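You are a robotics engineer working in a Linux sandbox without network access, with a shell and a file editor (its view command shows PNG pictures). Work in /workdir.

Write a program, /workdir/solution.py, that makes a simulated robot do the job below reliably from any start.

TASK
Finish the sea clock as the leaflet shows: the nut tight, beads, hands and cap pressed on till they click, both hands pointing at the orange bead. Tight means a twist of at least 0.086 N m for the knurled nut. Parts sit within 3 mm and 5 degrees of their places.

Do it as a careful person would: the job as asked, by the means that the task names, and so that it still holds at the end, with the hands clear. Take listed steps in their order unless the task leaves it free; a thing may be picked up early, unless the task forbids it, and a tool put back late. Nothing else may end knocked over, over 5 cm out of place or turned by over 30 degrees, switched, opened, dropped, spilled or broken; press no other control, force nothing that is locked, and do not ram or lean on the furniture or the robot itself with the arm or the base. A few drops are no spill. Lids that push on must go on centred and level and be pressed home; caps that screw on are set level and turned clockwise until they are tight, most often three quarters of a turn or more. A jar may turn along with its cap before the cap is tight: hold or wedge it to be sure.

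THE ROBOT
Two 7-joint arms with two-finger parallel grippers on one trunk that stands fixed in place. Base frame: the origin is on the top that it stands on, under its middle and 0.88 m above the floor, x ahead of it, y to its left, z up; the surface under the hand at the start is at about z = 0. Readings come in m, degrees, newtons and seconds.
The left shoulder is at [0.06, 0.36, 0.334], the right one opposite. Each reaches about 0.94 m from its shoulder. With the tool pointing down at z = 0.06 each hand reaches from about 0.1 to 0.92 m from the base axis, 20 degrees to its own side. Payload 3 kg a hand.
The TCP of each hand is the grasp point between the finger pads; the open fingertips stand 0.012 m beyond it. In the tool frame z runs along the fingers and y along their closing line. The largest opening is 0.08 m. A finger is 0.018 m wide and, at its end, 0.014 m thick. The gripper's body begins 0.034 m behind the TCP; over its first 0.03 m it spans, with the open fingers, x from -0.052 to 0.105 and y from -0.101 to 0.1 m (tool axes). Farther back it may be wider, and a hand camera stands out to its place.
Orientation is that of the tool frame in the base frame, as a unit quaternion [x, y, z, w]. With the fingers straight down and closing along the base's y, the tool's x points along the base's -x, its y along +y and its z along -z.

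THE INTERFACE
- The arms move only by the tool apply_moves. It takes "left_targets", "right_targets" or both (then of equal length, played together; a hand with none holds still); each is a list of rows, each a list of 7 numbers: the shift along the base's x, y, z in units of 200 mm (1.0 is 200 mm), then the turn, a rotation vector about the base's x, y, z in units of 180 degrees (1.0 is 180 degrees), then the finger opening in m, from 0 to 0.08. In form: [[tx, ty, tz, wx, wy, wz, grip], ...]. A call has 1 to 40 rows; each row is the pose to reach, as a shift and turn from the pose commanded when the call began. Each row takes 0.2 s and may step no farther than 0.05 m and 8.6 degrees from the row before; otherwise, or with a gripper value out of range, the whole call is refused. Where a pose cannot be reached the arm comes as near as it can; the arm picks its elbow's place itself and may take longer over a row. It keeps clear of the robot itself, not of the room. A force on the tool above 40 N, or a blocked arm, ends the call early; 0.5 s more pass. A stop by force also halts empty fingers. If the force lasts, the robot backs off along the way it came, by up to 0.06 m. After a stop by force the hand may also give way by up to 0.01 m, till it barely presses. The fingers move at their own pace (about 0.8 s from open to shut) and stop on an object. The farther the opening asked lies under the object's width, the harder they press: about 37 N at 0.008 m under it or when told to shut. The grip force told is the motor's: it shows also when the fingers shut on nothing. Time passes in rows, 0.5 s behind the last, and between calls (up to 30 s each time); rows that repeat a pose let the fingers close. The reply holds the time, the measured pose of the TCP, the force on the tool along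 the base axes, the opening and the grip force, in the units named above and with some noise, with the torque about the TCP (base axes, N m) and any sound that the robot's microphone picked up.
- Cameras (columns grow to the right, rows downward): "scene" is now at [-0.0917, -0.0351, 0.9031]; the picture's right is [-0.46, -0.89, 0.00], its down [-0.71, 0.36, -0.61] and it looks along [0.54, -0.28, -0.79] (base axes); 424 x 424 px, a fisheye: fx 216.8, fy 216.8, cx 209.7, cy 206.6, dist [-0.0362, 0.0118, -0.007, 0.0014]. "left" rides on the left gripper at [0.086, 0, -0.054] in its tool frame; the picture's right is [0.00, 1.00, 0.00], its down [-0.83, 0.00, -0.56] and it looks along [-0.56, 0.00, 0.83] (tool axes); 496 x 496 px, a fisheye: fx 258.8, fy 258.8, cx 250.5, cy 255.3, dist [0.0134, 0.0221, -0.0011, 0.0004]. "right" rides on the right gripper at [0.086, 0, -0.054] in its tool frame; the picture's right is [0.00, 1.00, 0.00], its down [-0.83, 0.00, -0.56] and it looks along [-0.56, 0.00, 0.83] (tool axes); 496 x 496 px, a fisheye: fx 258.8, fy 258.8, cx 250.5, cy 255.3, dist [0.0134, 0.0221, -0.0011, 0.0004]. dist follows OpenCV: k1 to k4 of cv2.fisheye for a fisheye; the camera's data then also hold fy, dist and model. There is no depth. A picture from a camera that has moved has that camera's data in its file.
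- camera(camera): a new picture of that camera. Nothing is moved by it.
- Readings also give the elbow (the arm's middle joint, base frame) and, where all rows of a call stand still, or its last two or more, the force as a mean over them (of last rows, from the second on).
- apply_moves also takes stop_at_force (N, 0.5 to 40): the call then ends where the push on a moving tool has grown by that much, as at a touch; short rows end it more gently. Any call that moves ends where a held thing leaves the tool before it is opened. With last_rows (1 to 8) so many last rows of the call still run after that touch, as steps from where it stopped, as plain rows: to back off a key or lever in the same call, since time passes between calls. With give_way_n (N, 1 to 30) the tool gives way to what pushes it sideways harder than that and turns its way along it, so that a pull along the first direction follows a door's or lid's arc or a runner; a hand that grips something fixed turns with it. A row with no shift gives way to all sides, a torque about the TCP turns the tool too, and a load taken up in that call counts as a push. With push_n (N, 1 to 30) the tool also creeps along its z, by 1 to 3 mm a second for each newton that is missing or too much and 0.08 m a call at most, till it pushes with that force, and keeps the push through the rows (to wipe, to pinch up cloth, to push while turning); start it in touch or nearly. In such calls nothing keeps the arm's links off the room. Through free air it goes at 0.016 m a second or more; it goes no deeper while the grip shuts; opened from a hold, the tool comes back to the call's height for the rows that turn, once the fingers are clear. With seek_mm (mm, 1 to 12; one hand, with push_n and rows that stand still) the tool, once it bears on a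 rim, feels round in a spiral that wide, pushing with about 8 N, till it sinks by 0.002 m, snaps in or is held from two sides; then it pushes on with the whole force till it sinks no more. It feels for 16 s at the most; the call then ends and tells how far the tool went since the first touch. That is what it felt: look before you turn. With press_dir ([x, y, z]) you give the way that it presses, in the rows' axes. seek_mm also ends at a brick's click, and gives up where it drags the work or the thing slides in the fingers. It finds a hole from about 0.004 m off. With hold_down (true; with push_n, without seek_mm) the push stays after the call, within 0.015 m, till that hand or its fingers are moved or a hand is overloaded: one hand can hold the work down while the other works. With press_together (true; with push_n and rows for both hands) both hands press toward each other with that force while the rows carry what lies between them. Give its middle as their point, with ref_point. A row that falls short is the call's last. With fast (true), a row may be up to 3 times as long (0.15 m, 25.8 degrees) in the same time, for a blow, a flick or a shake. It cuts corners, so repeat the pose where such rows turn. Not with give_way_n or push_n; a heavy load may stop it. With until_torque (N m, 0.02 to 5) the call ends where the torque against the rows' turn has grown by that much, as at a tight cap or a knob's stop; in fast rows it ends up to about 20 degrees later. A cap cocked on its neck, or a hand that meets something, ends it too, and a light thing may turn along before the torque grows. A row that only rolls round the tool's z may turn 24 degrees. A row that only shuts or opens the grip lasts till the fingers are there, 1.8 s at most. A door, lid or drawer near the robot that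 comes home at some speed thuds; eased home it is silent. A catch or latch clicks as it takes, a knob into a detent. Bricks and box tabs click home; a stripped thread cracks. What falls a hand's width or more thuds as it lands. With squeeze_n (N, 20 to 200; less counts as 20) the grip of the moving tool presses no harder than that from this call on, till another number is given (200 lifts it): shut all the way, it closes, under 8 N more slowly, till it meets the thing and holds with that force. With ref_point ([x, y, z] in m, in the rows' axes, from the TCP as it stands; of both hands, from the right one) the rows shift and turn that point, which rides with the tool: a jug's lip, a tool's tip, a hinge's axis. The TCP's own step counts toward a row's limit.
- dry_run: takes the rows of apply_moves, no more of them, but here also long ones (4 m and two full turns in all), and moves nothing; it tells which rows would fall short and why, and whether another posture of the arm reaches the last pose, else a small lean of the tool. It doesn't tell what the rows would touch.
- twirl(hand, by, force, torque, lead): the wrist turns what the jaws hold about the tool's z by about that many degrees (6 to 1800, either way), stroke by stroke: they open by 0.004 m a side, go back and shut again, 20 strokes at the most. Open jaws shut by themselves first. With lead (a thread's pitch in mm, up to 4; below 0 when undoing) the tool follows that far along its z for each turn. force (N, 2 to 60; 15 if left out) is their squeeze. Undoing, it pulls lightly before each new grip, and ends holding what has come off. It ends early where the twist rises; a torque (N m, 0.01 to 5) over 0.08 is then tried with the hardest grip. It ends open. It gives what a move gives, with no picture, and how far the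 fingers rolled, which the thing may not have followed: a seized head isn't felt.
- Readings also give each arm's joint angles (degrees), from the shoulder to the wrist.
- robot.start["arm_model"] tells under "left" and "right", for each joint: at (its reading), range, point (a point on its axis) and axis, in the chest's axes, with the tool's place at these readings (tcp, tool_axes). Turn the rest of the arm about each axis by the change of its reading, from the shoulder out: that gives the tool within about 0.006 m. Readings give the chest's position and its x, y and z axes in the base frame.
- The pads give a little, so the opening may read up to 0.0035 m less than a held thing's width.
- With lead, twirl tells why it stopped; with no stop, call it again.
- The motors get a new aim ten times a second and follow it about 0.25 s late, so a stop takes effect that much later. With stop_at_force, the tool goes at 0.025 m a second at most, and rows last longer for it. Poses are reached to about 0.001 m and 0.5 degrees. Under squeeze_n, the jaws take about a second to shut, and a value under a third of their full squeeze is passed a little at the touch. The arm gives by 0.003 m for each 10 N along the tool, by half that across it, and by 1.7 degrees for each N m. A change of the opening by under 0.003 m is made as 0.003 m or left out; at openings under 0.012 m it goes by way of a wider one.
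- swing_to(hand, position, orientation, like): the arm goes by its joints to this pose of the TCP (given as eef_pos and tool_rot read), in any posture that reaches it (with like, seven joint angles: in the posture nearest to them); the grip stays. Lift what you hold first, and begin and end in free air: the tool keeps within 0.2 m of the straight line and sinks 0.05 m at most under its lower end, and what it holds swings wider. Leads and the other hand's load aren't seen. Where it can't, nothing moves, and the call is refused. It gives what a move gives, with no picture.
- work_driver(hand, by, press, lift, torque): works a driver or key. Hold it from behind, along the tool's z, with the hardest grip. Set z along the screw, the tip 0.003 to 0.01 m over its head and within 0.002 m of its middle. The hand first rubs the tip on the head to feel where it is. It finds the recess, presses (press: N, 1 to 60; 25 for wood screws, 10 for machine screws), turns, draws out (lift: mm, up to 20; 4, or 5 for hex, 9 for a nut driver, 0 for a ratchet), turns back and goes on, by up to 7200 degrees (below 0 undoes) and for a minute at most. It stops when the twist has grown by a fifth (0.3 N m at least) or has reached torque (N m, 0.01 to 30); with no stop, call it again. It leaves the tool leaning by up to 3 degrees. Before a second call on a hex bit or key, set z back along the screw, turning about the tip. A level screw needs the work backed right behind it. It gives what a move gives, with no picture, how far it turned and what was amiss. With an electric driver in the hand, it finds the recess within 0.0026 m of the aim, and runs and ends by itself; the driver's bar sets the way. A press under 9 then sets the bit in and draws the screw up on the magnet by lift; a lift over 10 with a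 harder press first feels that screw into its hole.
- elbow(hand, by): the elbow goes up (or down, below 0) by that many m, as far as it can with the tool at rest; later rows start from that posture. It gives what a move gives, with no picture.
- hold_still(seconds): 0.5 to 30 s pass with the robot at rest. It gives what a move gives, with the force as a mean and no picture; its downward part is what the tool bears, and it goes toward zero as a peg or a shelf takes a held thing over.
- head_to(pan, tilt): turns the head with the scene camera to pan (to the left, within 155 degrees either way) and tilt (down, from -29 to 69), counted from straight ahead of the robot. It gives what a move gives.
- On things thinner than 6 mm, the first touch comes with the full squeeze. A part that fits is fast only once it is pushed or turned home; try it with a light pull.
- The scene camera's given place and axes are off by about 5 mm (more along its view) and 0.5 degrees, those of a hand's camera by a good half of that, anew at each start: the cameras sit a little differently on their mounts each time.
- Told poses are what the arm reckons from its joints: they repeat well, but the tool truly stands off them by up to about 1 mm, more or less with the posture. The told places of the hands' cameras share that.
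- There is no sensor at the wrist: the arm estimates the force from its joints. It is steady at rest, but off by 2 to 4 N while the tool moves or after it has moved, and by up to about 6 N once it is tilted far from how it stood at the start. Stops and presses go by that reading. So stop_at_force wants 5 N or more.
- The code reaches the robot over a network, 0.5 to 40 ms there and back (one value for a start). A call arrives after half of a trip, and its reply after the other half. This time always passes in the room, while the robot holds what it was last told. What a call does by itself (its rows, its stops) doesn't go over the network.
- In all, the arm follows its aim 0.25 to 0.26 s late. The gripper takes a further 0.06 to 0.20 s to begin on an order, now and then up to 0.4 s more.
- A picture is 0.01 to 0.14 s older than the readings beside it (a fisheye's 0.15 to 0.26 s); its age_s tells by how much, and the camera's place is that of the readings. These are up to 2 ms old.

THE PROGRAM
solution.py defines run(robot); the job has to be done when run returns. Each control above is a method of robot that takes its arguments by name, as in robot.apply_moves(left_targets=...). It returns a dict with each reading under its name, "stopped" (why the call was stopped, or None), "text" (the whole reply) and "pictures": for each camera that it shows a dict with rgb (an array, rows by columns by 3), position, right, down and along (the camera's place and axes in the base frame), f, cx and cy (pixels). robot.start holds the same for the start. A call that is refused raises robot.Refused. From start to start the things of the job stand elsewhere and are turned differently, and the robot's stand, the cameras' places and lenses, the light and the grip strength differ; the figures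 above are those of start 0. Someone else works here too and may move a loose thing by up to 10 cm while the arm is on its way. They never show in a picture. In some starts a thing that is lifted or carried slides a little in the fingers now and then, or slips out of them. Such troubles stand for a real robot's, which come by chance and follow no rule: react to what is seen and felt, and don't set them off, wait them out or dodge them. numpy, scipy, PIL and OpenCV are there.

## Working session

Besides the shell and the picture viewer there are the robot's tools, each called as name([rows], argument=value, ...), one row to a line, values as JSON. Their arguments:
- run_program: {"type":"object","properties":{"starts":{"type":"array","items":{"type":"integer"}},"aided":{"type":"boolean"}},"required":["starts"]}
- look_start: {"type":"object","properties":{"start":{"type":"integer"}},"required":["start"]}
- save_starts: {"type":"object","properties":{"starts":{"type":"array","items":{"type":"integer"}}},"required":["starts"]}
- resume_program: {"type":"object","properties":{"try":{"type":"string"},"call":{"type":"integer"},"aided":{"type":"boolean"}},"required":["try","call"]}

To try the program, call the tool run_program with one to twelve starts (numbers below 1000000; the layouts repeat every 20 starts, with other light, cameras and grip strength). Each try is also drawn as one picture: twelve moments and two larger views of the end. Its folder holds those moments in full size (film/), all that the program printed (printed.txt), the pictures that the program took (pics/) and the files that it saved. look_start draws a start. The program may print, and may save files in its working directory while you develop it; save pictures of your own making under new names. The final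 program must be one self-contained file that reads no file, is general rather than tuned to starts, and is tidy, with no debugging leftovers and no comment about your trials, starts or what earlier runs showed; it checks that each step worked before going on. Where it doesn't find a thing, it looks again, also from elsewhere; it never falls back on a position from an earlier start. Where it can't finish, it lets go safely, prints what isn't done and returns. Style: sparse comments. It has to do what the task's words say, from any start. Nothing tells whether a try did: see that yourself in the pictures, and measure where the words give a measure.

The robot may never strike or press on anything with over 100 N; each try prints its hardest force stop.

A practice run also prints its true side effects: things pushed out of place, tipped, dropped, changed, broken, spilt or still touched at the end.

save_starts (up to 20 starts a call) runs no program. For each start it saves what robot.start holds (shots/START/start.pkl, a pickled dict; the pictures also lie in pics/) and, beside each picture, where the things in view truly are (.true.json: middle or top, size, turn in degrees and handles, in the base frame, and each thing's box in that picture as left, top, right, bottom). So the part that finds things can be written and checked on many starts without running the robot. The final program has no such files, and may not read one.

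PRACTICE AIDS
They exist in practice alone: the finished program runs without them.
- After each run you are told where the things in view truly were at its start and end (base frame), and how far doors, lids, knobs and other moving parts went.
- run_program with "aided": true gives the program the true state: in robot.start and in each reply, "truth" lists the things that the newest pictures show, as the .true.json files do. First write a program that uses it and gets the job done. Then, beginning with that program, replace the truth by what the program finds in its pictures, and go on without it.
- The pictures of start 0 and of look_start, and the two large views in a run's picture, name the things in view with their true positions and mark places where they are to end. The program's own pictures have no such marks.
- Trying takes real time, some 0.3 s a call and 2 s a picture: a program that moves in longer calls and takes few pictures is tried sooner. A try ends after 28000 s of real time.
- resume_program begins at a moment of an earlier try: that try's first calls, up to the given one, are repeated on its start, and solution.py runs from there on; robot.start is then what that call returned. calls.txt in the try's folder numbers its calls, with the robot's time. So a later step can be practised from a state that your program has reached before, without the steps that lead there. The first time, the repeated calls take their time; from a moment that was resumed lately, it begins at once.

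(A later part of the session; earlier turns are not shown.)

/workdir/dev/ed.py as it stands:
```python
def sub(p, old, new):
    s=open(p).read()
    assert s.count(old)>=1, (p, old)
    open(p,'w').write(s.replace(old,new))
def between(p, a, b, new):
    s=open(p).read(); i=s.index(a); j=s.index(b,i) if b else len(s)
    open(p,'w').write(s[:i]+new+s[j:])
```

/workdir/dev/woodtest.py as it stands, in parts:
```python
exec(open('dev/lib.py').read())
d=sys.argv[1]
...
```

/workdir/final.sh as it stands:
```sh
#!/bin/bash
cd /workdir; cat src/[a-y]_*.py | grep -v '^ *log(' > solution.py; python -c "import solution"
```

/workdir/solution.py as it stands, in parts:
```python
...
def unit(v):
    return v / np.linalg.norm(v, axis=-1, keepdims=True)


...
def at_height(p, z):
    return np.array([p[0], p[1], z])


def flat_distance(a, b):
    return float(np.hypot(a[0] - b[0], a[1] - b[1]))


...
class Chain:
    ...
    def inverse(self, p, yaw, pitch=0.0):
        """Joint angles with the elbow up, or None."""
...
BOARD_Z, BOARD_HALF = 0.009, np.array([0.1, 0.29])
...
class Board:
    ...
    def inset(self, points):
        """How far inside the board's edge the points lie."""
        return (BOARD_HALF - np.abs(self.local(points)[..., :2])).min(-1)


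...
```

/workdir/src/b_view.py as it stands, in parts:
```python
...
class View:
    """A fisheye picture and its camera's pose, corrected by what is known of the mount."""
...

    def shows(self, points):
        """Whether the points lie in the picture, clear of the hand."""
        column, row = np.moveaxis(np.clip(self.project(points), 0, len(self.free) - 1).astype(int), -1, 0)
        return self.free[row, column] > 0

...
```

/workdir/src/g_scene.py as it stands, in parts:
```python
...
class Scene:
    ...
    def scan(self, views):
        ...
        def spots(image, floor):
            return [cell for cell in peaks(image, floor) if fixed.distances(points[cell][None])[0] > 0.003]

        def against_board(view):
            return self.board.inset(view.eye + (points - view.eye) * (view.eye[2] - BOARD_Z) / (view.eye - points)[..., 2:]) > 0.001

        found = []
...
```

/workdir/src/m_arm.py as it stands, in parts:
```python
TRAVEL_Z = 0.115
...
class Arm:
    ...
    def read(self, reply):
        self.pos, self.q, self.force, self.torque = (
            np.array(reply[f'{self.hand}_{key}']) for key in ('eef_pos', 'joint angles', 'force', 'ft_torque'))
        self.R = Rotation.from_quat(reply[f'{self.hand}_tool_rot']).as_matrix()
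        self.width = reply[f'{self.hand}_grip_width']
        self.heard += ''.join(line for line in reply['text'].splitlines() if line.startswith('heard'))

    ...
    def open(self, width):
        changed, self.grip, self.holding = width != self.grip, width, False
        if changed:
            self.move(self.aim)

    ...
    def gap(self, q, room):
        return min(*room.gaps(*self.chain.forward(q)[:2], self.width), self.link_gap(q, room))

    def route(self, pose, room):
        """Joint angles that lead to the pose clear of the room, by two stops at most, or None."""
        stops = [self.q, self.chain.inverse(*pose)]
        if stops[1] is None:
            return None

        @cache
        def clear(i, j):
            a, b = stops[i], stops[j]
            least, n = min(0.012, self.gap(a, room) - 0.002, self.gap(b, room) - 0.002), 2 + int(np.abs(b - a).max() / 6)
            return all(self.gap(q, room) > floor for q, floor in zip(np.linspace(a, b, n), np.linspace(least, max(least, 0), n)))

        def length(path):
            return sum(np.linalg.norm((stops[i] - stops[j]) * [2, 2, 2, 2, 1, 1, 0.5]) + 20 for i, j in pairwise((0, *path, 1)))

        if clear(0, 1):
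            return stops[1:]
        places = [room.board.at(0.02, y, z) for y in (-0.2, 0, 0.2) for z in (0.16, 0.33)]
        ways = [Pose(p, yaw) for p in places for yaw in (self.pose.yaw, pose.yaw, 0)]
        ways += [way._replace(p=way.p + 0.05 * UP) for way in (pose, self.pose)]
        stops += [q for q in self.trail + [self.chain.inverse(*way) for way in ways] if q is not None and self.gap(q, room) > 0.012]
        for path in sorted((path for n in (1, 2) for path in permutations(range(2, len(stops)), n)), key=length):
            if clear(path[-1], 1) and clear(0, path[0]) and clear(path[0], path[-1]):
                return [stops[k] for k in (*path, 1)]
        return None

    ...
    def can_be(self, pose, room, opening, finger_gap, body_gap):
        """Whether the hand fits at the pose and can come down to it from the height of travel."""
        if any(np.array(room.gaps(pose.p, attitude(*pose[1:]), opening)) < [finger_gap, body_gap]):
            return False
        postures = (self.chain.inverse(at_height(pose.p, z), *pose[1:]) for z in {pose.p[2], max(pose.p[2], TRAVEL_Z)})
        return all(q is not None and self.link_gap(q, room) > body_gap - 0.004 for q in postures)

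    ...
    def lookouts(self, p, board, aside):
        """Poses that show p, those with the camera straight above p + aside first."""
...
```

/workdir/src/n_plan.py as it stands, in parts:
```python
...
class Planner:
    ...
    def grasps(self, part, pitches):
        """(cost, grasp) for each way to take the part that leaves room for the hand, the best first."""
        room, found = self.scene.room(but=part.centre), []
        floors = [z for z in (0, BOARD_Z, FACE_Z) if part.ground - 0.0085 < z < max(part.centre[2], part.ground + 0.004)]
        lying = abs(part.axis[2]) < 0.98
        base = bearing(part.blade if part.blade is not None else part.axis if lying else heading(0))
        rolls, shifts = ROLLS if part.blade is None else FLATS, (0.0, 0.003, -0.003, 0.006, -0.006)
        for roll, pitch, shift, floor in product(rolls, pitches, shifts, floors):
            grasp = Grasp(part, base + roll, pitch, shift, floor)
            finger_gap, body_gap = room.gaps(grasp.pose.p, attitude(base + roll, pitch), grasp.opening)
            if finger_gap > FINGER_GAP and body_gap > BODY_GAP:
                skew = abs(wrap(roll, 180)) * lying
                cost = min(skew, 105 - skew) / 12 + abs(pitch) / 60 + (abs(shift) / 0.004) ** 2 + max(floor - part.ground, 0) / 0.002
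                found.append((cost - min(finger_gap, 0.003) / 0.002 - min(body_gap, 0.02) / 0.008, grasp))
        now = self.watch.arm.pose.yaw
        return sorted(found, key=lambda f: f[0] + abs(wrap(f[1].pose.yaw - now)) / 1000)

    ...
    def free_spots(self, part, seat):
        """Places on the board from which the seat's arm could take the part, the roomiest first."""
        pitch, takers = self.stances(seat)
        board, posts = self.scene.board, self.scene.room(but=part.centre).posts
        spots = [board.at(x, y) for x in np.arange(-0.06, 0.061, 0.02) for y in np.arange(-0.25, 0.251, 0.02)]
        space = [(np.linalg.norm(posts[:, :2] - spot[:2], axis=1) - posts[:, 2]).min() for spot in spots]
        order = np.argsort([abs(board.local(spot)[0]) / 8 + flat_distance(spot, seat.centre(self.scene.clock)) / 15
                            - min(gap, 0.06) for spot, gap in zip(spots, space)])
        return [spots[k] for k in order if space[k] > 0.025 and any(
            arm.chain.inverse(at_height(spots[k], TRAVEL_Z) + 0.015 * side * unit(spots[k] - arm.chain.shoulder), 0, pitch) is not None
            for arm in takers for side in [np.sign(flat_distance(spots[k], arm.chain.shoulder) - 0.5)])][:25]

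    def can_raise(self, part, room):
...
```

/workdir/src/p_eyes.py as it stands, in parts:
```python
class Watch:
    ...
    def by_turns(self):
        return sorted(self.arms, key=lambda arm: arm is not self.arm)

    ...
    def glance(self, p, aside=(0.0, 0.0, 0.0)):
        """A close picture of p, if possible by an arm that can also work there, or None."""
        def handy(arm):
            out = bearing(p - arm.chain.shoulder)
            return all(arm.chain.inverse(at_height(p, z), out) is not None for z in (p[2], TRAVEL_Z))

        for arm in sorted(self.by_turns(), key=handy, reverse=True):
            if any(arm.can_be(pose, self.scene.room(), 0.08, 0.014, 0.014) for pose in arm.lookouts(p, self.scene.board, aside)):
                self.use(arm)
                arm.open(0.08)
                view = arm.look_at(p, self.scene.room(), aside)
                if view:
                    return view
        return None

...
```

```bash
cd /workdir && python - <<'E'
exec(open('dev/ed.py').read())
sub('src/g_scene.py','''            return self.board.inset(view.eye + (points - view.eye) * (view.eye[2] - BOARD_Z) / (view.eye - points)[..., 2:]) > 0.001
''','''            behind = view.eye + (points - view.eye) * (view.eye[2] - BOARD_Z) / (view.eye - points)[..., 2:]
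            return self.board.inset(behind) > 0.001
''')
sub('src/m_arm.py','''            least, n = min(0.012, self.gap(a, room) - 0.002, self.gap(b, room) - 0.002), 2 + int(np.abs(b - a).max() / 6)
            return all(self.gap(q, room) > floor for q, floor in zip(np.linspace(a, b, n), np.linspace(least, max(least, 0), n)))
''','''            least = min(0.012, self.gap(a, room) - 0.002, self.gap(b, room) - 0.002)
            floors = np.linspace(least, max(least, 0), 2 + int(np.abs(b - a).max() / 6))
            return all(self.gap(q, room) > floor for q, floor in zip(np.linspace(a, b, len(floors)), floors))
''')
sub('src/m_arm.py','''        stops += [q for q in self.trail + [self.chain.inverse(*way) for way in ways] if q is not None and self.gap(q, room) > 0.012]
''','''        postures = self.trail + [self.chain.inverse(*way) for way in ways]
        stops += [q for q in postures if q is not None and self.gap(q, room) > 0.012]
''')
sub('src/n_plan.py','''                cost = min(skew, 105 - skew) / 12 + abs(pitch) / 60 + (abs(shift) / 0.004) ** 2 + max(floor - part.ground, 0) / 0.002
''','''                cost = min(skew, 105 - skew) / 12 + abs(pitch) / 60 + (shift / 0.004) ** 2
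                cost += max(floor - part.ground, 0) / 0.002
''')
sub('src/n_plan.py','''        return [spots[k] for k in order if space[k] > 0.025 and any(
            arm.chain.inverse(at_height(spots[k], TRAVEL_Z) + 0.015 * side * unit(spots[k] - arm.chain.shoulder), 0, pitch) is not None
            for arm in takers for side in [np.sign(flat_distance(spots[k], arm.chain.shoulder) - 0.5)])][:25]
''','''
        def well_in_reach(spot, chain):
            spare = 0.015 * np.sign(flat_distance(spot, chain.shoulder) - 0.5) * unit(spot - chain.shoulder)
            return chain.inverse(at_height(spot, TRAVEL_Z) + spare, 0, pitch) is not None

        return [spots[k] for k in order if space[k] > 0.025 and any(well_in_reach(spots[k], arm.chain) for arm in takers)][:25]
''')
sub('src/p_eyes.py','''        for arm in sorted(self.by_turns(), key=handy, reverse=True):
            if any(arm.can_be(pose, self.scene.room(), 0.08, 0.014, 0.014) for pose in arm.lookouts(p, self.scene.board, aside)):
''','''        for arm in sorted(self.by_turns(), key=handy, reverse=True):
            room = self.scene.room()
            if any(arm.can_be(pose, room, 0.08, 0.014, 0.014) for pose in arm.lookouts(p, room.board, aside)):
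''')
E
./final.sh; python - <<'E'
import ast,re,collections
src=open('/workdir/solution.py').read(); T=ast.parse(src)
words=collections.Counter(re.findall(r'[A-Za-z_]\w*',src))
for n in ast.walk(T):
    if isinstance(n,(ast.FunctionDef,ast.ClassDef)) and words[n.name]<2: print('unused def',n.name)
    if isinstance(n,ast.FunctionDef):
        st={x.id for x in ast.walk(n) if isinstance(x,ast.Name) and isinstance(x.ctx,ast.Store)}|{a.arg for a in n.args.args}
        ld={x.id for x in ast.walk(n) if isinstance(x,ast.Name) and isinstance(x.ctx,ast.Load)}
        if st-ld-{'_','self'}: print(n.name,st-ld)
    if isinstance(n,ast.Attribute) and isinstance(n.ctx,ast.Store) and not re.search(r'\.'+n.attr+r'\b',src.replace('self.'+n.attr,'',1)): print('attr',n.attr)
for n in T.body:
    if isinstance(n,ast.Assign):
        for x in ast.walk(n.targets[0]):
            if isinstance(x,ast.Name) and words[x.id]<2: print('unused const',x.id)
E
```

```text
unused def on_plane
unused def __str__
attr torque
```

```bash
cd /workdir && grep -n '\.ray(\|\.bend(\|on_plane\|\.torque' src/*.py | cut -c1-140; python - <<'E'
exec(open('dev/ed.py').read())
s=open('src/b_view.py').read(); i=s.index('    def ray'); j=s.index('    def shows')
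open('dev/lib.py','a').write('\nclass View(View):\n'+s[i:j])
between('src/b_view.py','    def ray','    def shows','')
sub('src/m_arm.py','''        self.pos, self.q, self.force, self.torque = (
            np.array(reply[f'{self.hand}_{key}']) for key in ('eef_pos', 'joint angles', 'force', 'ft_torque'))
''','''        self.pos, self.q, self.force = (np.array(reply[f'{self.hand}_{key}']) for key in ('eef_pos', 'joint angles', 'force'))
''')
E
./final.sh; grep -n 'ray(' solution.py | grep -v array; md5sum solution.py; cp solution.py dev/final_v1.py; tail -22 solution.py
```

```text
src/b_view.py:49:        return q[..., :2] * (self.bend(np.arctan2(r, q[..., 2])) / r)[..., None] * self.f + self.centre
src/b_view.py:56:            t += d - self.bend(t)
src/b_view.py:59:    def on_plane(self, pixels, z):
src/b_view.py:60:        d = self.ray(pixels)
src/m_arm.py:24:        self.pos, self.q, self.force, self.torque = (
113c09dfb71c0d25b832465864e59919  solution.py
        self.scene = self.watch.begin()
        self.planner = Planner(self.watch)
        while self.scene.to_do:
            self.mount(self.scene.to_do[0])
            self.scene.to_do.pop(0)

    def withdraw(self):
        if self.scene:
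            if self.scene.to_do:
                self.recover(self.scene.to_do[0])
            self.arm.travel(self.arm.rest, self.scene.room())


def run(robot):
    job = Job(robot)
    for step in (job.run, job.withdraw):
        try:
            step()
        except Exception as trouble:
            print('Stopped:', trouble)
    to_do = job.scene.to_do if job.scene else SEATS
    print('Not done: ' + ', '.join(map(str, to_do)) if to_do else 'The clock is finished.')
```

run_program(starts=[101,103,104,106,108,110,112,115,117,119])

```text
start 101: the program ran to its end; ended at 912 s after 524 calls; force stops 0; side effects: none; picture: runs/047_start101/film.png
truly, at the start (base frame, m): clock face middle [0.271, -0.011, 0.041], turned 28.0 degrees; washer middle [0.353, 0.125, 0.019], turned -90.0 degrees; knurled nut middle [0.297, 0.125, 0.014], turned -90.0 degrees; short hand middle [0.177, -0.164, 0.014], turned 103.0 degrees; long hand middle [0.33, -0.234, 0.014], turned -78.0 degrees; spindle cap middle [0.267, -0.292, 0.015], turned 45.0 degrees; orange hour bead middle [0.297, 0.306, 0.006], turned 15.0 degrees; white hour bead middle [0.372, 0.192, 0.015], turned 66.0 degrees; white hour bead middle [0.21, 0.228, 0.015], turned 102.0 degrees; white hour bead middle [0.204, 0.181, 0.015], turned -165.0 degrees; resin stirrer head middle [0.396, 0.45, 0.299], slid to 0.0 (shut 0.0, open 0.11); paint shaker rubber cup middle [0.453, 0.23, 0.082], slid to -0.0 (shut 0.0, open 0.004); resin stirrer paddle middle [0.348, 0.45, 0.184], turned to 0.0 degrees (shut 0.0, open 360.0); paint shaker middle [0.453, 0.23, 0.035], turned -90.0 degrees; resin stirrer power switch middle [0.399, 0.398, 0.035], turned to -0.0 degrees (shut 0.0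, open 40.0); ink bottle middle [0.567, -0.252, 0.578], turned -100.0 degrees
truly, at the end (base frame, m): clock face middle [0.261, -0.008, 0.041], turned 31.0 degrees; knurled nut middle [0.261, -0.008, 0.042], turned -72.0 degrees; short hand middle [0.251, 0.008, 0.052], turned 32.0 degrees; long hand middle [0.245, 0.018, 0.062], turned 31.0 degrees; spindle cap middle [0.261, -0.008, 0.073], turned 105.0 degrees; orange hour bead middle [0.227, 0.049, 0.041], turned 162.0 degrees; white hour bead middle [0.204, -0.042, 0.041], turned -61.0 degrees; white hour bead middle [0.317, 0.026, 0.041], turned 101.0 degrees; white hour bead middle [0.295, -0.065, 0.041], turned -165.0 degrees; ink bottle middle [0.568, -0.35, 0.578], turned -110.0 degrees; ink bottle middle [0.565, -0.397, 0.578], turned -108.0 degrees; ink bottle middle [0.569, -0.304, 0.578], turned -58.0 degrees; ink bottle middle [0.567, -0.445, 0.578], turned -112.0 degrees; ink bottle middle [0.567, -0.252, 0.578], turned -100.0 degrees; resin stirrer head middle [0.396, 0.45, 0.299], slid to 0.0 (shut 0.0, open 0.11); resin stirrer paddle middle [0.348, 0.45, 0.184], turned to 0.0 degrees (shut 0.0, open 360.0)
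truly, parts that move: resin stirrer head slides from 0 (shut) to 110 (open) mm: 0 at the start, 0 to 0 on the way, 0 at the end; paint shaker rubber cup slides from 0 (shut) to 4 (open) mm: -0 at the start, -0 to -0 on the way, -0 at the end; resin stirrer paddle turns from 0 (shut) to 360 (open) degrees: 0 at the start, 0 to 0 on the way, 0 at the end; resin stirrer power switch turns from 0 (shut) to 40 (open) degrees: -0 at the start, -0 to -0 on the way, -0 at the end; resin bench first stack first drawer slides from 0 (shut) to 380 (open) mm: 0 at the start, 0 to 0 on the way, 0 at the end; ultraviolet lamp tray slides from 0 (shut) to 130 (open) mm: 0 at the start, 0 to 0 on the way, 0 at the end; ultraviolet lamp start button slides from 0 (shut) to 3 (open) mm: -0 at the start, -0 to -0 on the way, -0 at the end
orange bead at 12 o'clock: it slipped out of the fingers
white bead at 9 o'clock: it slipped out of the fingers
The clock is finished.

start 103: the program ran to its end; ended at 845 s after 519 calls; force stops 0; side effects: none; picture: runs/047_start103/film.png
truly, at the start (base frame, m): clock face middle [0.289, 0.04, 0.041], turned -90.0 degrees; washer middle [0.353, 0.175, 0.019], turned -90.0 degrees; knurled nut middle [0.272, 0.169, 0.014], turned -54.0 degrees; short hand middle [0.333, -0.086, 0.014], turned 25.0 degrees; long hand middle [0.336, -0.197, 0.014], turned -76.0 degrees; spindle cap middle [0.22, -0.239, 0.015], turned 86.0 degrees; orange hour bead middle [0.353, 0.295, 0.015], turned -90.0 degrees; white hour bead middle [0.368, 0.241, 0.015], turned 81.0 degrees; white hour bead middle [0.189, 0.286, 0.015], turned -103.0 degrees; white hour bead middle [0.218, 0.216, 0.015], turned 12.0 degrees; resin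 stirrer head middle [0.396, 0.5, 0.299], slid to 0.0 (shut 0.0, open 0.11); resin stirrer paddle middle [0.348, 0.5, 0.184], turned to 0.0 degrees (shut 0.0, open 360.0); sea clock leaflet middle [0.527, -0.02, 0.133], turned -92.0 degrees; resin stirrer plug middle [0.673, 0.4, 0.24], turned -90.0 degrees; paint shaker rubber cup middle [0.453, 0.28, 0.082], slid to -0.0 (shut 0.0, open 0.004); paint shaker plug middle [0.673, 0.2, 0.24], turned -90.0 degrees
truly, at the end (base frame, m): clock face middle [0.29, 0.039, 0.041], turned -90.0 degrees; knurled nut middle [0.29, 0.039, 0.042], turned -19.0 degrees; short hand middle [0.309, 0.039, 0.052], turned -91.0 degrees; long hand middle [0.321, 0.039, 0.062], turned -90.0 degrees; spindle cap middle [0.29, 0.039, 0.073], turned 107.0 degrees; orange hour bead middle [0.356, 0.038, 0.041], turned 141.0 degrees; white hour bead middle [0.29, -0.027, 0.041], turned -29.0 degrees; white hour bead middle [0.291, 0.105, 0.041], turned -138.0 degrees; white hour bead middle [0.224, 0.039, 0.041], turned -118.0 degrees; ink bottle middle [0.565, -0.347, 0.578], turned -108.0 degrees; ink bottle middle [0.567, -0.395, 0.578], turned -112.0 degrees; ink bottle middle [0.568, -0.3, 0.578], turned -110.0 degrees; ink bottle middle [0.567, -0.443, 0.578], turned -91.0 degrees; ink bottle middle [0.569, -0.253, 0.578], turned -58.0 degrees; ink bottle middle [0.567, -0.202, 0.578], turned -100.0 degrees; resin stirrer head middle [0.396, 0.5, 0.299], slid to 0.0 (shut 0.0, open 0.11)
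truly, parts that move: resin stirrer head slides from 0 (shut) to 110 (open) mm: 0 at the start, 0 to 0 on the way, 0 at the end; resin stirrer paddle turns from 0 (shut) to 360 (open) degrees: 0 at the start, 0 to 0 on the way, 0 at the end; paint shaker rubber cup slides from 0 (shut) to 4 (open) mm: -0 at the start, -0 to -0 on the way, -0 at the end; resin stirrer power switch turns from 0 (shut) to 40 (open) degrees: -0 at the start, -0 to -0 on the way, -0 at the end; ultraviolet lamp tray slides from 0 (shut) to 130 (open) mm: 0 at the start, 0 to 0 on the way, 0 at the end; ultraviolet lamp start button slides from 0 (shut) to 3 (open) mm: -0 at the start, -0 to -0 on the way, -0 at the end
cap: it slipped out of the fingers
The clock is finished.

start 104: the program ran to its end; ended at 892 s after 539 calls; force stops 0; side effects: none; picture: runs/047_start104/film.png
truly, at the start (base frame, m): clock face middle [0.23, -0.007, 0.041], turned -21.0 degrees; washer middle [0.353, 0.125, 0.019], turned -90.0 degrees; knurled nut middle [0.276, 0.14, 0.014], turned -19.0 degrees; long hand middle [0.228, -0.22, 0.014], turned 87.0 degrees; orange hour bead middle [0.307, 0.289, 0.006], turned 107.0 degrees; white hour bead middle [0.333, 0.18, 0.015], turned 168.0 degrees; white hour bead middle [0.195, 0.275, 0.015], turned -167.0 degrees; white hour bead middle [0.202, 0.194, 0.015], turned 98.0 degrees; resin stirrer head middle [0.396, 0.45, 0.299], slid to 0.0 (shut 0.0, open 0.11); sea clock leaflet middle [0.53, -0.081, 0.133], turned -90.0 degrees; resin stirrer paddle middle [0.348, 0.45, 0.184], turned to 0.0 degrees (shut 0.0, open 360.0); resin stirrer plug middle [0.673, 0.35, 0.24], turned -90.0 degrees; paint shaker rubber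 cup middle [0.453, 0.23, 0.082], slid to -0.0 (shut 0.0, open 0.004); paint shaker plug middle [0.673, 0.15, 0.24], turned -90.0 degrees; resin stirrer power switch middle [0.399, 0.398, 0.035], turned to -0.0 degrees (shut 0.0, open 40.0); resin stirrer middle [0.383, 0.45, 0.185], turned -90.0 degrees
truly, at the end (base frame, m): clock face middle [0.228, -0.009, 0.041], turned -21.0 degrees; knurled nut middle [0.228, -0.009, 0.042], turned -18.0 degrees; short hand middle [0.235, 0.009, 0.052], turned -22.0 degrees; long hand middle [0.24, 0.02, 0.062], turned -21.0 degrees; spindle cap middle [0.228, -0.009, 0.073], turned 80.0 degrees; orange hour bead middle [0.252, 0.053, 0.041], turned 62.0 degrees; white hour bead middle [0.29, -0.032, 0.041], turned 98.0 degrees; white hour bead middle [0.205, -0.071, 0.041], turned 57.0 degrees; white hour bead middle [0.167, 0.014, 0.041], turned 38.0 degrees; ink bottle middle [0.568, -0.35, 0.578], turned -110.0 degrees; ink bottle middle [0.565, -0.397, 0.578], turned -108.0 degrees; ink bottle middle [0.569, -0.303, 0.578], turned -58.0 degrees; ink bottle middle [0.567, -0.445, 0.578], turned -112.0 degrees; ink bottle middle [0.567, -0.252, 0.578], turned -100.0 degrees; ink bottle middle [0.567, -0.493, 0.578], turned -91.0 degrees; resin stirrer head middle [0.396, 0.45, 0.299], slid to 0.0 (shut 0.0, open 0.11)
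truly, parts that move: resin stirrer head slides from 0 (shut) to 110 (open) mm: 0 at the start, 0 to 0 on the way, 0 at the end; resin stirrer paddle turns from 0 (shut) to 360 (open) degrees: 0 at the start, 0 to 0 on the way, 0 at the end; paint shaker rubber cup slides from 0 (shut) to 4 (open) mm: -0 at the start, -0 to -0 on the way, -0 at the end; resin stirrer power switch turns from 0 (shut) to 40 (open) degrees: -0 at the start, -0 to -0 on the way, -0 at the end; resin bench first stack first drawer slides from 0 (shut) to 380 (open) mm: 0 at the start, 0 to 0 on the way, 0 at the end; ultraviolet lamp tray slides from 0 (shut) to 130 (open) mm: 0 at the start, 0 to 0 on the way, 0 at the end; ultraviolet lamp start button slides from 0 (shut) to 3 (open) mm: -0 at the start, -0 to -0 on the way, -0 at the end; resin bench first stack second drawer slides from 0 (shut) to 380 (open) mm: 0 at the start, 0 to 0 on the way, 0 at the end
white bead at 9 o'clock: it slipped out of the fingers
The clock is finished.

start 106: the program ran to its end; ended at 773 s after 443 calls; force stops 0; side effects: none; picture: runs/047_start106/film.png
truly, at the start (base frame, m): clock face middle [0.217, -0.003, 0.041], turned -72.0 degrees; washer middle [0.353, 0.125, 0.019], turned -90.0 degrees; knurled nut middle [0.277, 0.143, 0.014], turned 123.0 degrees; short hand middle [0.323, -0.145, 0.014], turned -47.0 degrees; long hand middle [0.328, -0.195, 0.014], turned -90.0 degrees; orange hour bead middle [0.353, 0.245, 0.015], turned -90.0 degrees; white hour bead middle [0.373, 0.167, 0.015], turned -109.0 degrees; white hour bead middle [0.227, 0.263, 0.015], turned -77.0 degrees; white hour bead middle [0.228, 0.167, 0.015], turned -33.0 degrees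; resin stirrer head middle [0.396, 0.45, 0.299], slid to 0.0 (shut 0.0, open 0.11); resin stirrer paddle middle [0.348, 0.45, 0.184], turned to 0.0 degrees (shut 0.0, open 360.0); sea clock leaflet middle [0.514, -0.067, 0.133], turned -89.0 degrees; resin stirrer plug middle [0.673, 0.35, 0.24], turned -90.0 degrees; paint shaker rubber cup middle [0.453, 0.23, 0.082], slid to -0.0 (shut 0.0, open 0.004); paint shaker plug middle [0.673, 0.15, 0.24], turned -90.0 degrees; resin stirrer power switch middle [0.399, 0.398, 0.035], turned to -0.0 degrees (shut 0.0, open 40.0)
truly, at the end (base frame, m): clock face middle [0.211, -0.005, 0.041], turned -79.0 degrees; knurled nut middle [0.211, -0.005, 0.042], turned 140.0 degrees; short hand middle [0.23, -0.001, 0.052], turned -77.0 degrees; long hand middle [0.242, 0.001, 0.062], turned -79.0 degrees; spindle cap middle [0.211, -0.005, 0.073], turned 78.0 degrees; orange hour bead middle [0.276, 0.008, 0.041], turned 126.0 degrees; white hour bead middle [0.198, 0.06, 0.041], turned -30.0 degrees; white hour bead middle [0.146, -0.018, 0.041], turned -89.0 degrees; white hour bead middle [0.224, -0.069, 0.041], turned -90.0 degrees; ink bottle middle [0.568, -0.35, 0.578], turned -110.0 degrees; ink bottle middle [0.565, -0.397, 0.578], turned -108.0 degrees; ink bottle middle [0.569, -0.304, 0.578], turned -58.0 degrees; ink bottle middle [0.567, -0.445, 0.578], turned -112.0 degrees; ink bottle middle [0.567, -0.252, 0.578], turned -100.0 degrees; resin stirrer head middle [0.396, 0.45, 0.299], slid to 0.0 (shut 0.0, open 0.11); resin stirrer paddle middle [0.348, 0.45, 0.184], turned to 0.0 degrees (shut 0.0, open 360.0)
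truly, parts that move: resin stirrer head slides from 0 (shut) to 110 (open) mm: 0 at the start, 0 to 0 on the way, 0 at the end; resin stirrer paddle turns from 0 (shut) to 360 (open) degrees: 0 at the start, 0 to 0 on the way, 0 at the end; paint shaker rubber cup slides from 0 (shut) to 4 (open) mm: -0 at the start, -0 to -0 on the way, -0 at the end; resin stirrer power switch turns from 0 (shut) to 40 (open) degrees: -0 at the start, -0 to -0 on the way, -0 at the end; resin bench first stack first drawer slides from 0 (shut) to 380 (open) mm: 0 at the start, 0 to 0 on the way, 0 at the end; ultraviolet lamp tray slides from 0 (shut) to 130 (open) mm: 0 at the start, 0 to 0 on the way, 0 at the end; ultraviolet lamp start button slides from 0 (shut) to 3 (open) mm: -0 at the start, -0 to -0 on the way, -0 at the end
The clock is finished.

start 108: the program ran to its end; ended at 1049 s after 625 calls; force stops 1, the hardest at 40 N; side effects: none; picture: runs/047_start108/film.png
truly, at the start (base frame, m): clock face middle [0.282, -0.018, 0.041], turned 76.0 degrees; washer middle [0.353, 0.125, 0.019], turned -90.0 degrees; knurled nut middle [0.297, 0.125, 0.014], turned -90.0 degrees; short hand middle [0.2, -0.156, 0.014], turned -102.0 degrees; long hand middle [0.269, -0.185, 0.014], turned 5.0 degrees; spindle cap middle [0.211, -0.279, 0.015], turned -61.0 degrees; orange hour bead middle [0.353, 0.245, 0.015], turned -90.0 degrees; white hour bead middle [0.345, 0.21, 0.015], turned 155.0 degrees; white hour bead middle [0.25, 0.315, 0.007], turned -7.0 degrees; white hour bead middle [0.211, 0.192, 0.015], turned 47.0 degrees; resin stirrer head middle [0.396, 0.45, 0.299], slid to 0.0 (shut 0.0, open 0.11); sea clock leaflet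 middle [0.497, -0.07, 0.133], turned -90.0 degrees; resin stirrer paddle middle [0.348, 0.45, 0.184], turned to 0.0 degrees (shut 0.0, open 360.0); resin stirrer plug middle [0.673, 0.35, 0.24], turned -90.0 degrees; paint shaker rubber cup middle [0.453, 0.23, 0.082], slid to -0.0 (shut 0.0, open 0.004); paint shaker plug middle [0.673, 0.15, 0.24], turned -90.0 degrees
truly, at the end (base frame, m): clock face middle [0.281, -0.022, 0.041], turned 73.0 degrees; knurled nut middle [0.281, -0.022, 0.042], turned -60.0 degrees; short hand middle [0.263, -0.016, 0.052], turned 73.0 degrees; long hand middle [0.252, -0.012, 0.062], turned 73.0 degrees; spindle cap middle [0.281, -0.022, 0.073], turned 83.0 degrees; orange hour bead middle [0.218, -0.002, 0.041], turned -78.0 degrees; white hour bead middle [0.301, 0.041, 0.041], turned -36.0 degrees; white hour bead middle [0.262, -0.085, 0.041], turned 97.0 degrees; white hour bead middle [0.344, -0.041, 0.041], turned 90.0 degrees; ink bottle middle [0.565, -0.397, 0.578], turned -108.0 degrees; ink bottle middle [0.568, -0.35, 0.578], turned -110.0 degrees; ink bottle middle [0.569, -0.304, 0.578], turned -58.0 degrees; ink bottle middle [0.567, -0.445, 0.578], turned -112.0 degrees; ink bottle middle [0.567, -0.252, 0.578], turned -100.0 degrees; resin stirrer head middle [0.396, 0.45, 0.299], slid to 0.0 (shut 0.0, open 0.11); resin stirrer paddle middle [0.348, 0.45, 0.184], turned to 0.0 degrees (shut 0.0, open 360.0)
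truly, parts that move: resin stirrer head slides from 0 (shut) to 110 (open) mm: 0 at the start, 0 to 0 on the way, 0 at the end; resin stirrer paddle turns from 0 (shut) to 360 (open) degrees: 0 at the start, 0 to 0 on the way, 0 at the end; paint shaker rubber cup slides from 0 (shut) to 4 (open) mm: -0 at the start, -0 to -0 on the way, -0 at the end; resin stirrer power switch turns from 0 (shut) to 40 (open) degrees: -0 at the start, -0 to -0 on the way, -0 at the end; resin bench first stack first drawer slides from 0 (shut) to 380 (open) mm: 0 at the start, 0 to 0 on the way, 0 at the end; ultraviolet lamp tray slides from 0 (shut) to 130 (open) mm: 0 at the start, 0 to 0 on the way, 0 at the end; ultraviolet lamp start button slides from 0 (shut) to 3 (open) mm: -0 at the start, -0 to -0 on the way, -0 at the end
white bead at 3 o'clock: it is no longer there
short hand: it slipped out of the fingers
The clock is finished.

start 110: the program ran to its end; ended at 1160 s after 715 calls; force stops 0; side effects: none; picture: runs/047_start110/film.png
truly, at the start (base frame, m): clock face middle [0.257, 0.307, 0.041], turned 93.0 degrees; washer middle [0.353, 0.425, 0.019], turned -90.0 degrees; knurled nut middle [0.297, 0.425, 0.014], turned -90.0 degrees; short hand middle [0.202, 0.154, 0.014], turned -67.0 degrees; long hand middle [0.291, 0.103, 0.014], turned 151.0 degrees; spindle cap middle [0.222, 0.051, 0.015], turned 11.0 degrees; orange hour bead middle [0.368, 0.559, 0.015], turned 77.0 degrees; white hour bead middle [0.34, 0.508, 0.015], turned 34.0 degrees; white hour bead middle [0.171, 0.57, 0.007], turned 126.0 degrees; white hour bead middle [0.279, 0.512, 0.015], turned 64.0 degrees; paint shaker plug middle [0.673,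 0.45, 0.24], turned -90.0 degrees; ink bottle middle [0.569, -0.003, 0.578], turned -58.0 degrees; ink bottle middle [0.567, 0.048, 0.578], turned -100.0 degrees; resin stirrer head middle [0.396, 0.75, 0.299], slid to 0.0 (shut 0.0, open 0.11); ink bottle middle [0.568, -0.05, 0.578], turned -110.0 degrees; paint shaker rubber cup middle [0.453, 0.53, 0.082], slid to -0.0 (shut 0.0, open 0.004)
truly, at the end (base frame, m): clock face middle [0.257, 0.307, 0.041], turned 93.0 degrees; washer middle [0.257, 0.307, 0.037], turned 170.0 degrees; knurled nut middle [0.235, 0.437, 0.014], turned -91.0 degrees; short hand middle [0.202, 0.154, 0.014], turned -67.0 degrees; long hand middle [0.291, 0.103, 0.014], turned 151.0 degrees; spindle cap middle [0.222, 0.051, 0.015], turned 11.0 degrees; orange hour bead middle [0.368, 0.559, 0.015], turned 77.0 degrees; white hour bead middle [0.34, 0.508, 0.015], turned 34.0 degrees; white hour bead middle [0.171, 0.57, 0.007], turned 126.0 degrees; white hour bead middle [0.279, 0.512, 0.015], turned 64.0 degrees; ink bottle middle [0.567, -0.193, 0.578], turned -91.0 degrees; ink bottle middle [0.567, -0.145, 0.578], turned -112.0 degrees; ink bottle middle [0.565, -0.097, 0.578], turned -108.0 degrees; ink bottle middle [0.568, -0.05, 0.578], turned -110.0 degrees; ink bottle middle [0.567, 0.048, 0.578], turned -100.0 degrees; ink bottle middle [0.569, -0.003, 0.578], turned -58.0 degrees
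truly, parts that move: resin stirrer head slides from 0 (shut) to 110 (open) mm: 0 at the start, 0 to 0 on the way, 0 at the end; paint shaker rubber cup slides from 0 (shut) to 4 (open) mm: -0 at the start, -0 to -0 on the way, -0 at the end; ultraviolet lamp start button slides from 0 (shut) to 3 (open) mm: -0 at the start, -0 to -0 on the way, -0 at the end; ultraviolet lamp tray slides from 0 (shut) to 130 (open) mm: 0 at the start, 0 to 0 on the way, 0 at the end; resin stirrer power switch turns from 0 (shut) to 40 (open) degrees: -0 at the start, -0 to -0 on the way, -0 at the end; resin stirrer paddle turns from 0 (shut) to 360 (open) degrees: 0 at the start, 0 to 0 on the way, 0 at the end; resin bench first stack first drawer slides from 0 (shut) to 380 (open) mm: 0 at the start, 0 to 0 on the way, 0 at the end
nut: it is no longer there
nut: it is no longer there
nut: it is no longer there
nut: it is no longer there
nut: it is no longer there
nut: it is no longer there
nut: it is no longer there
nut: it is no longer there
nut: it is no longer there
nut: it is no longer there
nut: it is no longer there
nut: it is no longer there
nut: it is no longer there
nut: it is no longer there
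Stopped: it would not go on
Not done: nut, orange bead at 12 o'clock, white bead at 3 o'clock, white bead at 6 o'clock, white bead at 9 o'clock, short hand, long hand, cap

start 112: the program ran to its end; ended at 870 s after 528 calls; force stops 0; side effects: none; picture: runs/047_start112/film.png
truly, at the start (base frame, m): clock face middle [0.289, 0.04, 0.041], turned -90.0 degrees; washer middle [0.353, 0.175, 0.019], turned -90.0 degrees; knurled nut middle [0.303, 0.211, 0.014], turned 101.0 degrees; short hand middle [0.297, -0.123, 0.014], turned -66.0 degrees; long hand middle [0.321, -0.197, 0.014], turned -102.0 degrees; spindle cap middle [0.261, -0.247, 0.015], turned -171.0 degrees; orange hour bead middle [0.317, 0.365, 0.007], turned -2.0 degrees; white hour bead middle [0.328, 0.268, 0.015], turned -178.0 degrees; white hour bead middle [0.236, 0.319, 0.015], turned 125.0 degrees; white hour bead middle [0.256, 0.263, 0.015], turned -126.0 degrees; resin stirrer head middle [0.396, 0.5, 0.299], slid to 0.0 (shut 0.0, open 0.11); resin stirrer paddle middle [0.348, 0.5, 0.184], turned to 0.0 degrees (shut 0.0, open 360.0); sea clock leaflet middle [0.511, -0.031, 0.133], turned -91.0 degrees; paint shaker plug middle [0.673, 0.2, 0.24], turned -90.0 degrees; paint shaker rubber cup middle [0.453, 0.28, 0.082], slid to -0.0 (shut 0.0, open 0.004); ink bottle middle [0.567, -0.202, 0.578], turned -100.0 degrees
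truly, at the end (base frame, m): clock face middle [0.288, 0.04, 0.041], turned -89.0 degrees; knurled nut middle [0.288, 0.04, 0.042], turned 87.0 degrees; short hand middle [0.307, 0.04, 0.052], turned -89.0 degrees; long hand middle [0.319, 0.04, 0.062], turned -88.0 degrees; spindle cap middle [0.288, 0.04, 0.073], turned -113.0 degrees; orange hour bead middle [0.354, 0.041, 0.041], turned 39.0 degrees; white hour bead middle [0.289, -0.026, 0.041], turned 93.0 degrees; white hour bead middle [0.287, 0.106, 0.041], turned -47.0 degrees; white hour bead middle [0.222, 0.039, 0.041], turned 105.0 degrees; ink bottle middle [0.565, -0.347, 0.578], turned -108.0 degrees; ink bottle middle [0.567, -0.395, 0.578], turned -112.0 degrees; ink bottle middle [0.568, -0.3, 0.578], turned -110.0 degrees; ink bottle middle [0.567, -0.443, 0.578], turned -91.0 degrees; ink bottle middle [0.569, -0.253, 0.578], turned -58.0 degrees; ink bottle middle [0.567, -0.202, 0.578], turned -100.0 degrees; resin stirrer head middle [0.396, 0.5, 0.299], slid to 0.0 (shut 0.0, open 0.11)
truly, parts that move: resin stirrer head slides from 0 (shut) to 110 (open) mm: 0 at the start, 0 to 0 on the way, 0 at the end; resin stirrer paddle turns from 0 (shut) to 360 (open) degrees: 0 at the start, 0 to 0 on the way, 0 at the end; paint shaker rubber cup slides from 0 (shut) to 4 (open) mm: -0 at the start, -0 to -0 on the way, -0 at the end; resin stirrer power switch turns from 0 (shut) to 40 (open) degrees: -0 at the start, -0 to -0 on the way, -0 at the end; ultraviolet lamp tray slides from 0 (shut) to 130 (open) mm: 0 at the start, 0 to 0 on the way, 0 at the end; ultraviolet lamp start button slides from 0 (shut) to 3 (open) mm: -0 at the start, -0 to -0 on the way, -0 at the end
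orange bead at 12 o'clock: it slipped out of the fingers
white bead at 9 o'clock: it slipped out of the fingers
The clock is finished.

start 115: the program ran to its end; ended at 971 s after 583 calls; force stops 0; side effects: none; picture: runs/047_start115/film.png
truly, at the start (base frame, m): clock face middle [0.289, -0.01, 0.041], turned -90.0 degrees; washer middle [0.353, 0.125, 0.019], turned -90.0 degrees; knurled nut middle [0.284, 0.126, 0.014], turned -93.0 degrees; short hand middle [0.188, -0.144, 0.014], turned 65.0 degrees; long hand middle [0.31, -0.222, 0.014], turned 99.0 degrees; spindle cap middle [0.236, -0.255, 0.015], turned -153.0 degrees; orange hour bead middle [0.353, 0.245, 0.015], turned -90.0 degrees; white hour bead middle [0.361, 0.173, 0.015], turned -169.0 degrees; white hour bead middle [0.222, 0.223, 0.015], turned -146.0 degrees; white hour bead middle [0.176, 0.159, 0.006], turned 107.0 degrees; resin stirrer head middle [0.396, 0.45, 0.299], slid to 0.0 (shut 0.0, open 0.11); resin stirrer paddle middle [0.348, 0.45, 0.184], turned to 0.0 degrees (shut 0.0, open 360.0); sea clock leaflet middle [0.524, -0.077, 0.133], turned -92.0 degrees; paint shaker rubber cup middle [0.453, 0.23, 0.082], slid to -0.0 (shut 0.0, open 0.004); paint shaker plug middle [0.673, 0.15, 0.24], turned -90.0 degrees; resin stirrer plug middle [0.673, 0.35, 0.24], turned -90.0 degrees
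truly, at the end (base frame, m): clock face middle [0.291, -0.013, 0.041], turned -90.0 degrees; knurled nut middle [0.291, -0.013, 0.042], turned -61.0 degrees; short hand middle [0.31, -0.013, 0.052], turned -91.0 degrees; long hand middle [0.322, -0.013, 0.062], turned -89.0 degrees; spindle cap middle [0.291, -0.013, 0.073], turned -143.0 degrees; orange hour bead middle [0.357, -0.013, 0.041], turned 142.0 degrees; white hour bead middle [0.225, -0.013, 0.041], turned -56.0 degrees; white hour bead middle [0.291, -0.079, 0.041], turned -126.0 degrees; white hour bead middle [0.29, 0.053, 0.041], turned 151.0 degrees; ink bottle middle [0.568, -0.35, 0.578], turned -110.0 degrees; ink bottle middle [0.565, -0.397, 0.578], turned -108.0 degrees; ink bottle middle [0.569, -0.303, 0.578], turned -58.0 degrees; ink bottle middle [0.567, -0.445, 0.578], turned -112.0 degrees; ink bottle middle [0.567, -0.252, 0.578], turned -100.0 degrees; resin stirrer head middle [0.396, 0.45, 0.299], slid to 0.0 (shut 0.0, open 0.11); resin stirrer paddle middle [0.348, 0.45, 0.184], turned to 0.0 degrees (shut 0.0, open 360.0)
truly, parts that move: resin stirrer head slides from 0 (shut) to 110 (open) mm: 0 at the start, 0 to 0 on the way, 0 at the end; resin stirrer paddle turns from 0 (shut) to 360 (open) degrees: 0 at the start, 0 to 0 on the way, 0 at the end; paint shaker rubber cup slides from 0 (shut) to 4 (open) mm: -0 at the start, -0 to -0 on the way, -0 at the end; resin stirrer power switch turns from 0 (shut) to 40 (open) degrees: -0 at the start, -0 to -0 on the way, -0 at the end; resin bench first stack first drawer slides from 0 (shut) to 380 (open) mm: 0 at the start, 0 to 0 on the way, 0 at the end; ultraviolet lamp tray slides from 0 (shut) to 130 (open) mm: 0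 at the start, 0 to 0 on the way, 0 at the end; ultraviolet lamp start button slides from 0 (shut) to 3 (open) mm: -0 at the start, -0 to -0 on the way, -0 at the end
white bead at 6 o'clock: it is no longer there
The clock is finished.

start 117: the program ran to its end; ended at 802 s after 472 calls; force stops 0; side effects: none; picture: runs/047_start117/film.png
truly, at the start (base frame, m): clock face middle [0.282, 0.053, 0.041], turned -89.0 degrees; washer middle [0.344, 0.189, 0.019], turned -89.0 degrees; knurled nut middle [0.266, 0.172, 0.014], turned -126.0 degrees; short hand middle [0.289, -0.069, 0.014], turned 120.0 degrees; long hand middle [0.323, -0.131, 0.014], turned -89.0 degrees; spindle cap middle [0.182, -0.152, 0.015], turned -98.0 degrees; orange hour bead middle [0.343, 0.309, 0.015], turned -89.0 degrees; white hour bead middle [0.331, 0.247, 0.015], turned 13.0 degrees; white hour bead middle [0.248, 0.333, 0.015], turned -19.0 degrees; white hour bead middle [0.217, 0.278, 0.015], turned 93.0 degrees; resin stirrer head middle [0.396, 0.5, 0.299], slid to 0.0 (shut 0.0, open 0.11); sea clock leaflet middle [0.522, -0.017, 0.133], turned -91.0 degrees; resin stirrer paddle middle [0.348, 0.5, 0.184], turned to 0.0 degrees (shut 0.0, open 360.0); paint shaker plug middle [0.673, 0.2, 0.24], turned -90.0 degrees; paint shaker rubber cup middle [0.453, 0.28, 0.082], slid to -0.0 (shut 0.0, open 0.004); paint shaker cord middle [0.627, 0.217, 0.062]
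truly, at the end (base frame, m): clock face middle [0.281, 0.049, 0.041], turned -90.0 degrees; knurled nut middle [0.281, 0.049, 0.042], turned -137.0 degrees; short hand middle [0.3, 0.05, 0.052], turned -89.0 degrees; long hand middle [0.312, 0.05, 0.062], turned -89.0 degrees; spindle cap middle [0.281, 0.049, 0.073], turned -82.0 degrees; orange hour bead middle [0.347, 0.05, 0.041], turned 143.0 degrees; white hour bead middle [0.281, -0.017, 0.041], turned -37.0 degrees; white hour bead middle [0.28, 0.115, 0.041], turned 81.0 degrees; white hour bead middle [0.215, 0.049, 0.041], turned 38.0 degrees; ink bottle middle [0.565, -0.347, 0.578], turned -108.0 degrees; ink bottle middle [0.567, -0.395, 0.578], turned -112.0 degrees; ink bottle middle [0.568, -0.3, 0.578], turned -110.0 degrees; ink bottle middle [0.566, -0.443, 0.578], turned -91.0 degrees; ink bottle middle [0.569, -0.254, 0.578], turned -58.0 degrees; ink bottle middle [0.567, -0.202, 0.578], turned -100.0 degrees; resin stirrer head middle [0.396, 0.5, 0.299], slid to 0.0 (shut 0.0, open 0.11)
truly, parts that move: resin stirrer head slides from 0 (shut) to 110 (open) mm: 0 at the start, 0 to 0 on the way, 0 at the end; resin stirrer paddle turns from 0 (shut) to 360 (open) degrees: 0 at the start, 0 to 0 on the way, 0 at the end; paint shaker rubber cup slides from 0 (shut) to 4 (open) mm: -0 at the start, -0 to -0 on the way, -0 at the end; resin stirrer power switch turns from 0 (shut) to 40 (open) degrees: -0 at the start, -0 to -0 on the way, -0 at the end; ultraviolet lamp tray slides from 0 (shut) to 130 (open) mm: 0 at the start, 0 to 0 on the way, 0 at the end; ultraviolet lamp start button slides from 0 (shut) to 3 (open) mm: -0 at the start, -0 to -0 on the way, -0 at the end
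nut: it is no longer there
The clock is finished.

start 119: the program ran to its end; ended at 849 s after 504 calls; force stops 1, the hardest at 78 N; side effects: none; picture: runs/047_start119/film.png
truly, at the start (base frame, m): clock face middle [0.181, 0.001, 0.041], turned -12.0 degrees; washer middle [0.324, 0.137, 0.019], turned -90.0 degrees; knurled nut middle [0.242, 0.132, 0.014], turned -177.0 degrees; short hand middle [0.254, -0.121, 0.014], turned -90.0 degrees; long hand middle [0.298, -0.182, 0.014], turned -90.0 degrees; spindle cap middle [0.232, -0.2, 0.015], turned -96.0 degrees; orange hour bead middle [0.325, 0.257, 0.015], turned -90.0 degrees; white hour bead middle [0.327, 0.219, 0.015], turned -36.0 degrees; white hour bead middle [0.203, 0.285, 0.015], turned 8.0 degrees; white hour bead middle [0.19, 0.232, 0.015], turned 147.0 degrees; resin stirrer head middle [0.396, 0.45, 0.299], slid to 0.0 (shut 0.0, open 0.11); resin stirrer paddle middle [0.348, 0.45, 0.184], turned to 0.0 degrees (shut 0.0, open 360.0); sea clock leaflet middle [0.533, -0.056, 0.133], turned -89.0 degrees; paint shaker plug middle [0.673, 0.15, 0.24], turned -90.0 degrees; paint shaker rubber cup middle [0.453, 0.23, 0.082], slid to -0.0 (shut 0.0, open 0.004); resin stirrer power switch middle [0.399, 0.398, 0.035], turned to -0.0 degrees (shut 0.0, open 40.0)
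truly, at the end (base frame, m): clock face middle [0.183, 0.004, 0.041], turned -12.0 degrees; washer middle [0.183, 0.003, 0.036], turned -111.0 degrees; knurled nut middle [0.183, 0.004, 0.042], turned 171.0 degrees; short hand middle [0.187, 0.022, 0.052], turned -11.0 degrees; long hand middle [0.19, 0.034, 0.062], turned -12.0 degrees; spindle cap middle [0.183, 0.004, 0.073], turned -95.0 degrees; orange hour bead middle [0.196, 0.068, 0.041], turned -114.0 degrees; white hour bead middle [0.248, -0.01, 0.041], turned 7.0 degrees; white hour bead middle [0.17, -0.061, 0.041], turned 62.0 degrees; white hour bead middle [0.118, 0.017, 0.041], turned 159.0 degrees; ink bottle middle [0.565, -0.397, 0.578], turned -108.0 degrees; ink bottle middle [0.568, -0.35, 0.578], turned -110.0 degrees; ink bottle middle [0.569, -0.303, 0.578], turned -58.0 degrees; ink bottle middle [0.567, -0.445, 0.578], turned -112.0 degrees; ink bottle middle [0.567, -0.252, 0.578], turned -100.0 degrees; ink bottle middle [0.567, -0.493, 0.578], turned -91.0 degrees
truly, parts that move: resin stirrer head slides from 0 (shut) to 110 (open) mm: 0 at the start, 0 to 0 on the way, 0 at the end; resin stirrer paddle turns from 0 (shut) to 360 (open) degrees: 0 at the start, 0 to 0 on the way, 0 at the end; paint shaker rubber cup slides from 0 (shut) to 4 (open) mm: -0 at the start, -0 to -0 on the way, -0 at the end; resin stirrer power switch turns from 0 (shut) to 40 (open) degrees: -0 at the start, -0 to -0 on the way, -0 at the end; resin bench first stack first drawer slides from 0 (shut) to 380 (open) mm: 0 at the start, 0 to 0 on the way, 0 at the end; ultraviolet lamp tray slides from 0 (shut) to 130 (open) mm: 0 at the start, 0 to 0 on the way, 0 at the end; ultraviolet lamp start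 button slides from 0 (shut) to 3 (open) mm: -0 at the start, -0 to -0 on the way, -0 at the end
white bead at 9 o'clock: it is no longer there
The clock is finished.
```

```bash
cd /workdir && ls runs/047_start119; for s in 108 119; do echo "--- $s"; grep -n -i -B4 -A3 'above\|40 N\|blocked\|overload' runs/047_start$s/calls.txt | cut -c1-260 | head -24; done; head -3 runs/047_start119/calls.txt | cut -c1-300
```

```text
calls.txt
film
film.png
pics
printed.txt
solution.py
--- 108
--- 119
1 1.4 s apply_moves
2 3.1 s apply_moves
3 4.4 s apply_moves
```

```bash
cd /workdir && for s in 108 119; do echo "--- $s"; cut -d' ' -f4- runs/047_start$s/calls.txt | sort | uniq -c | cut -c1-200; done; cat runs/047_start119/printed.txt; ls runs/047_start119/pics | sed -n '1,3p;20,24p'; ls runs/047_start119/film; cat runs/047_start119/pics/$(ls runs/047_start119/pics | grep json | sed -n 20p) | head -c 700
```

```text
--- 108
    209 apply_moves
    157 camera
     28 dry_run
    226 swing_to
      4 twirl
--- 119
    215 apply_moves
    115 camera
     30 dry_run
    134 swing_to
      6 twirl
white bead at 9 o'clock: it is no longer there
The clock is finished.
000_left.json
000_left.png
000_right.json
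023_right.png
026_right.json
026_right.png
029_right.json
029_right.png
00_0s.png
01_22s.png
02_41s.png
03_71s.png
04_96s.png
05_123s.png
06_206s.png
07_384s.png
08_476s.png
09_589s.png
10_695s.png
11_849s.png
{"position": [0.2202, 0.0552, 0.1888], "right": [-0.0022, 1.0, -0.0016], "down": [0.8273, 0.0026, 0.5616], "along": [0.5616, -0.0001, -0.8273], "f": 258.8, "cx": 250.5, "cy": 255.3, "fy": 258.8, "dist": [0.0134, 0.0221, -0.0011, 0.0004], "model": "fisheye", "age_s": 0.18}
```

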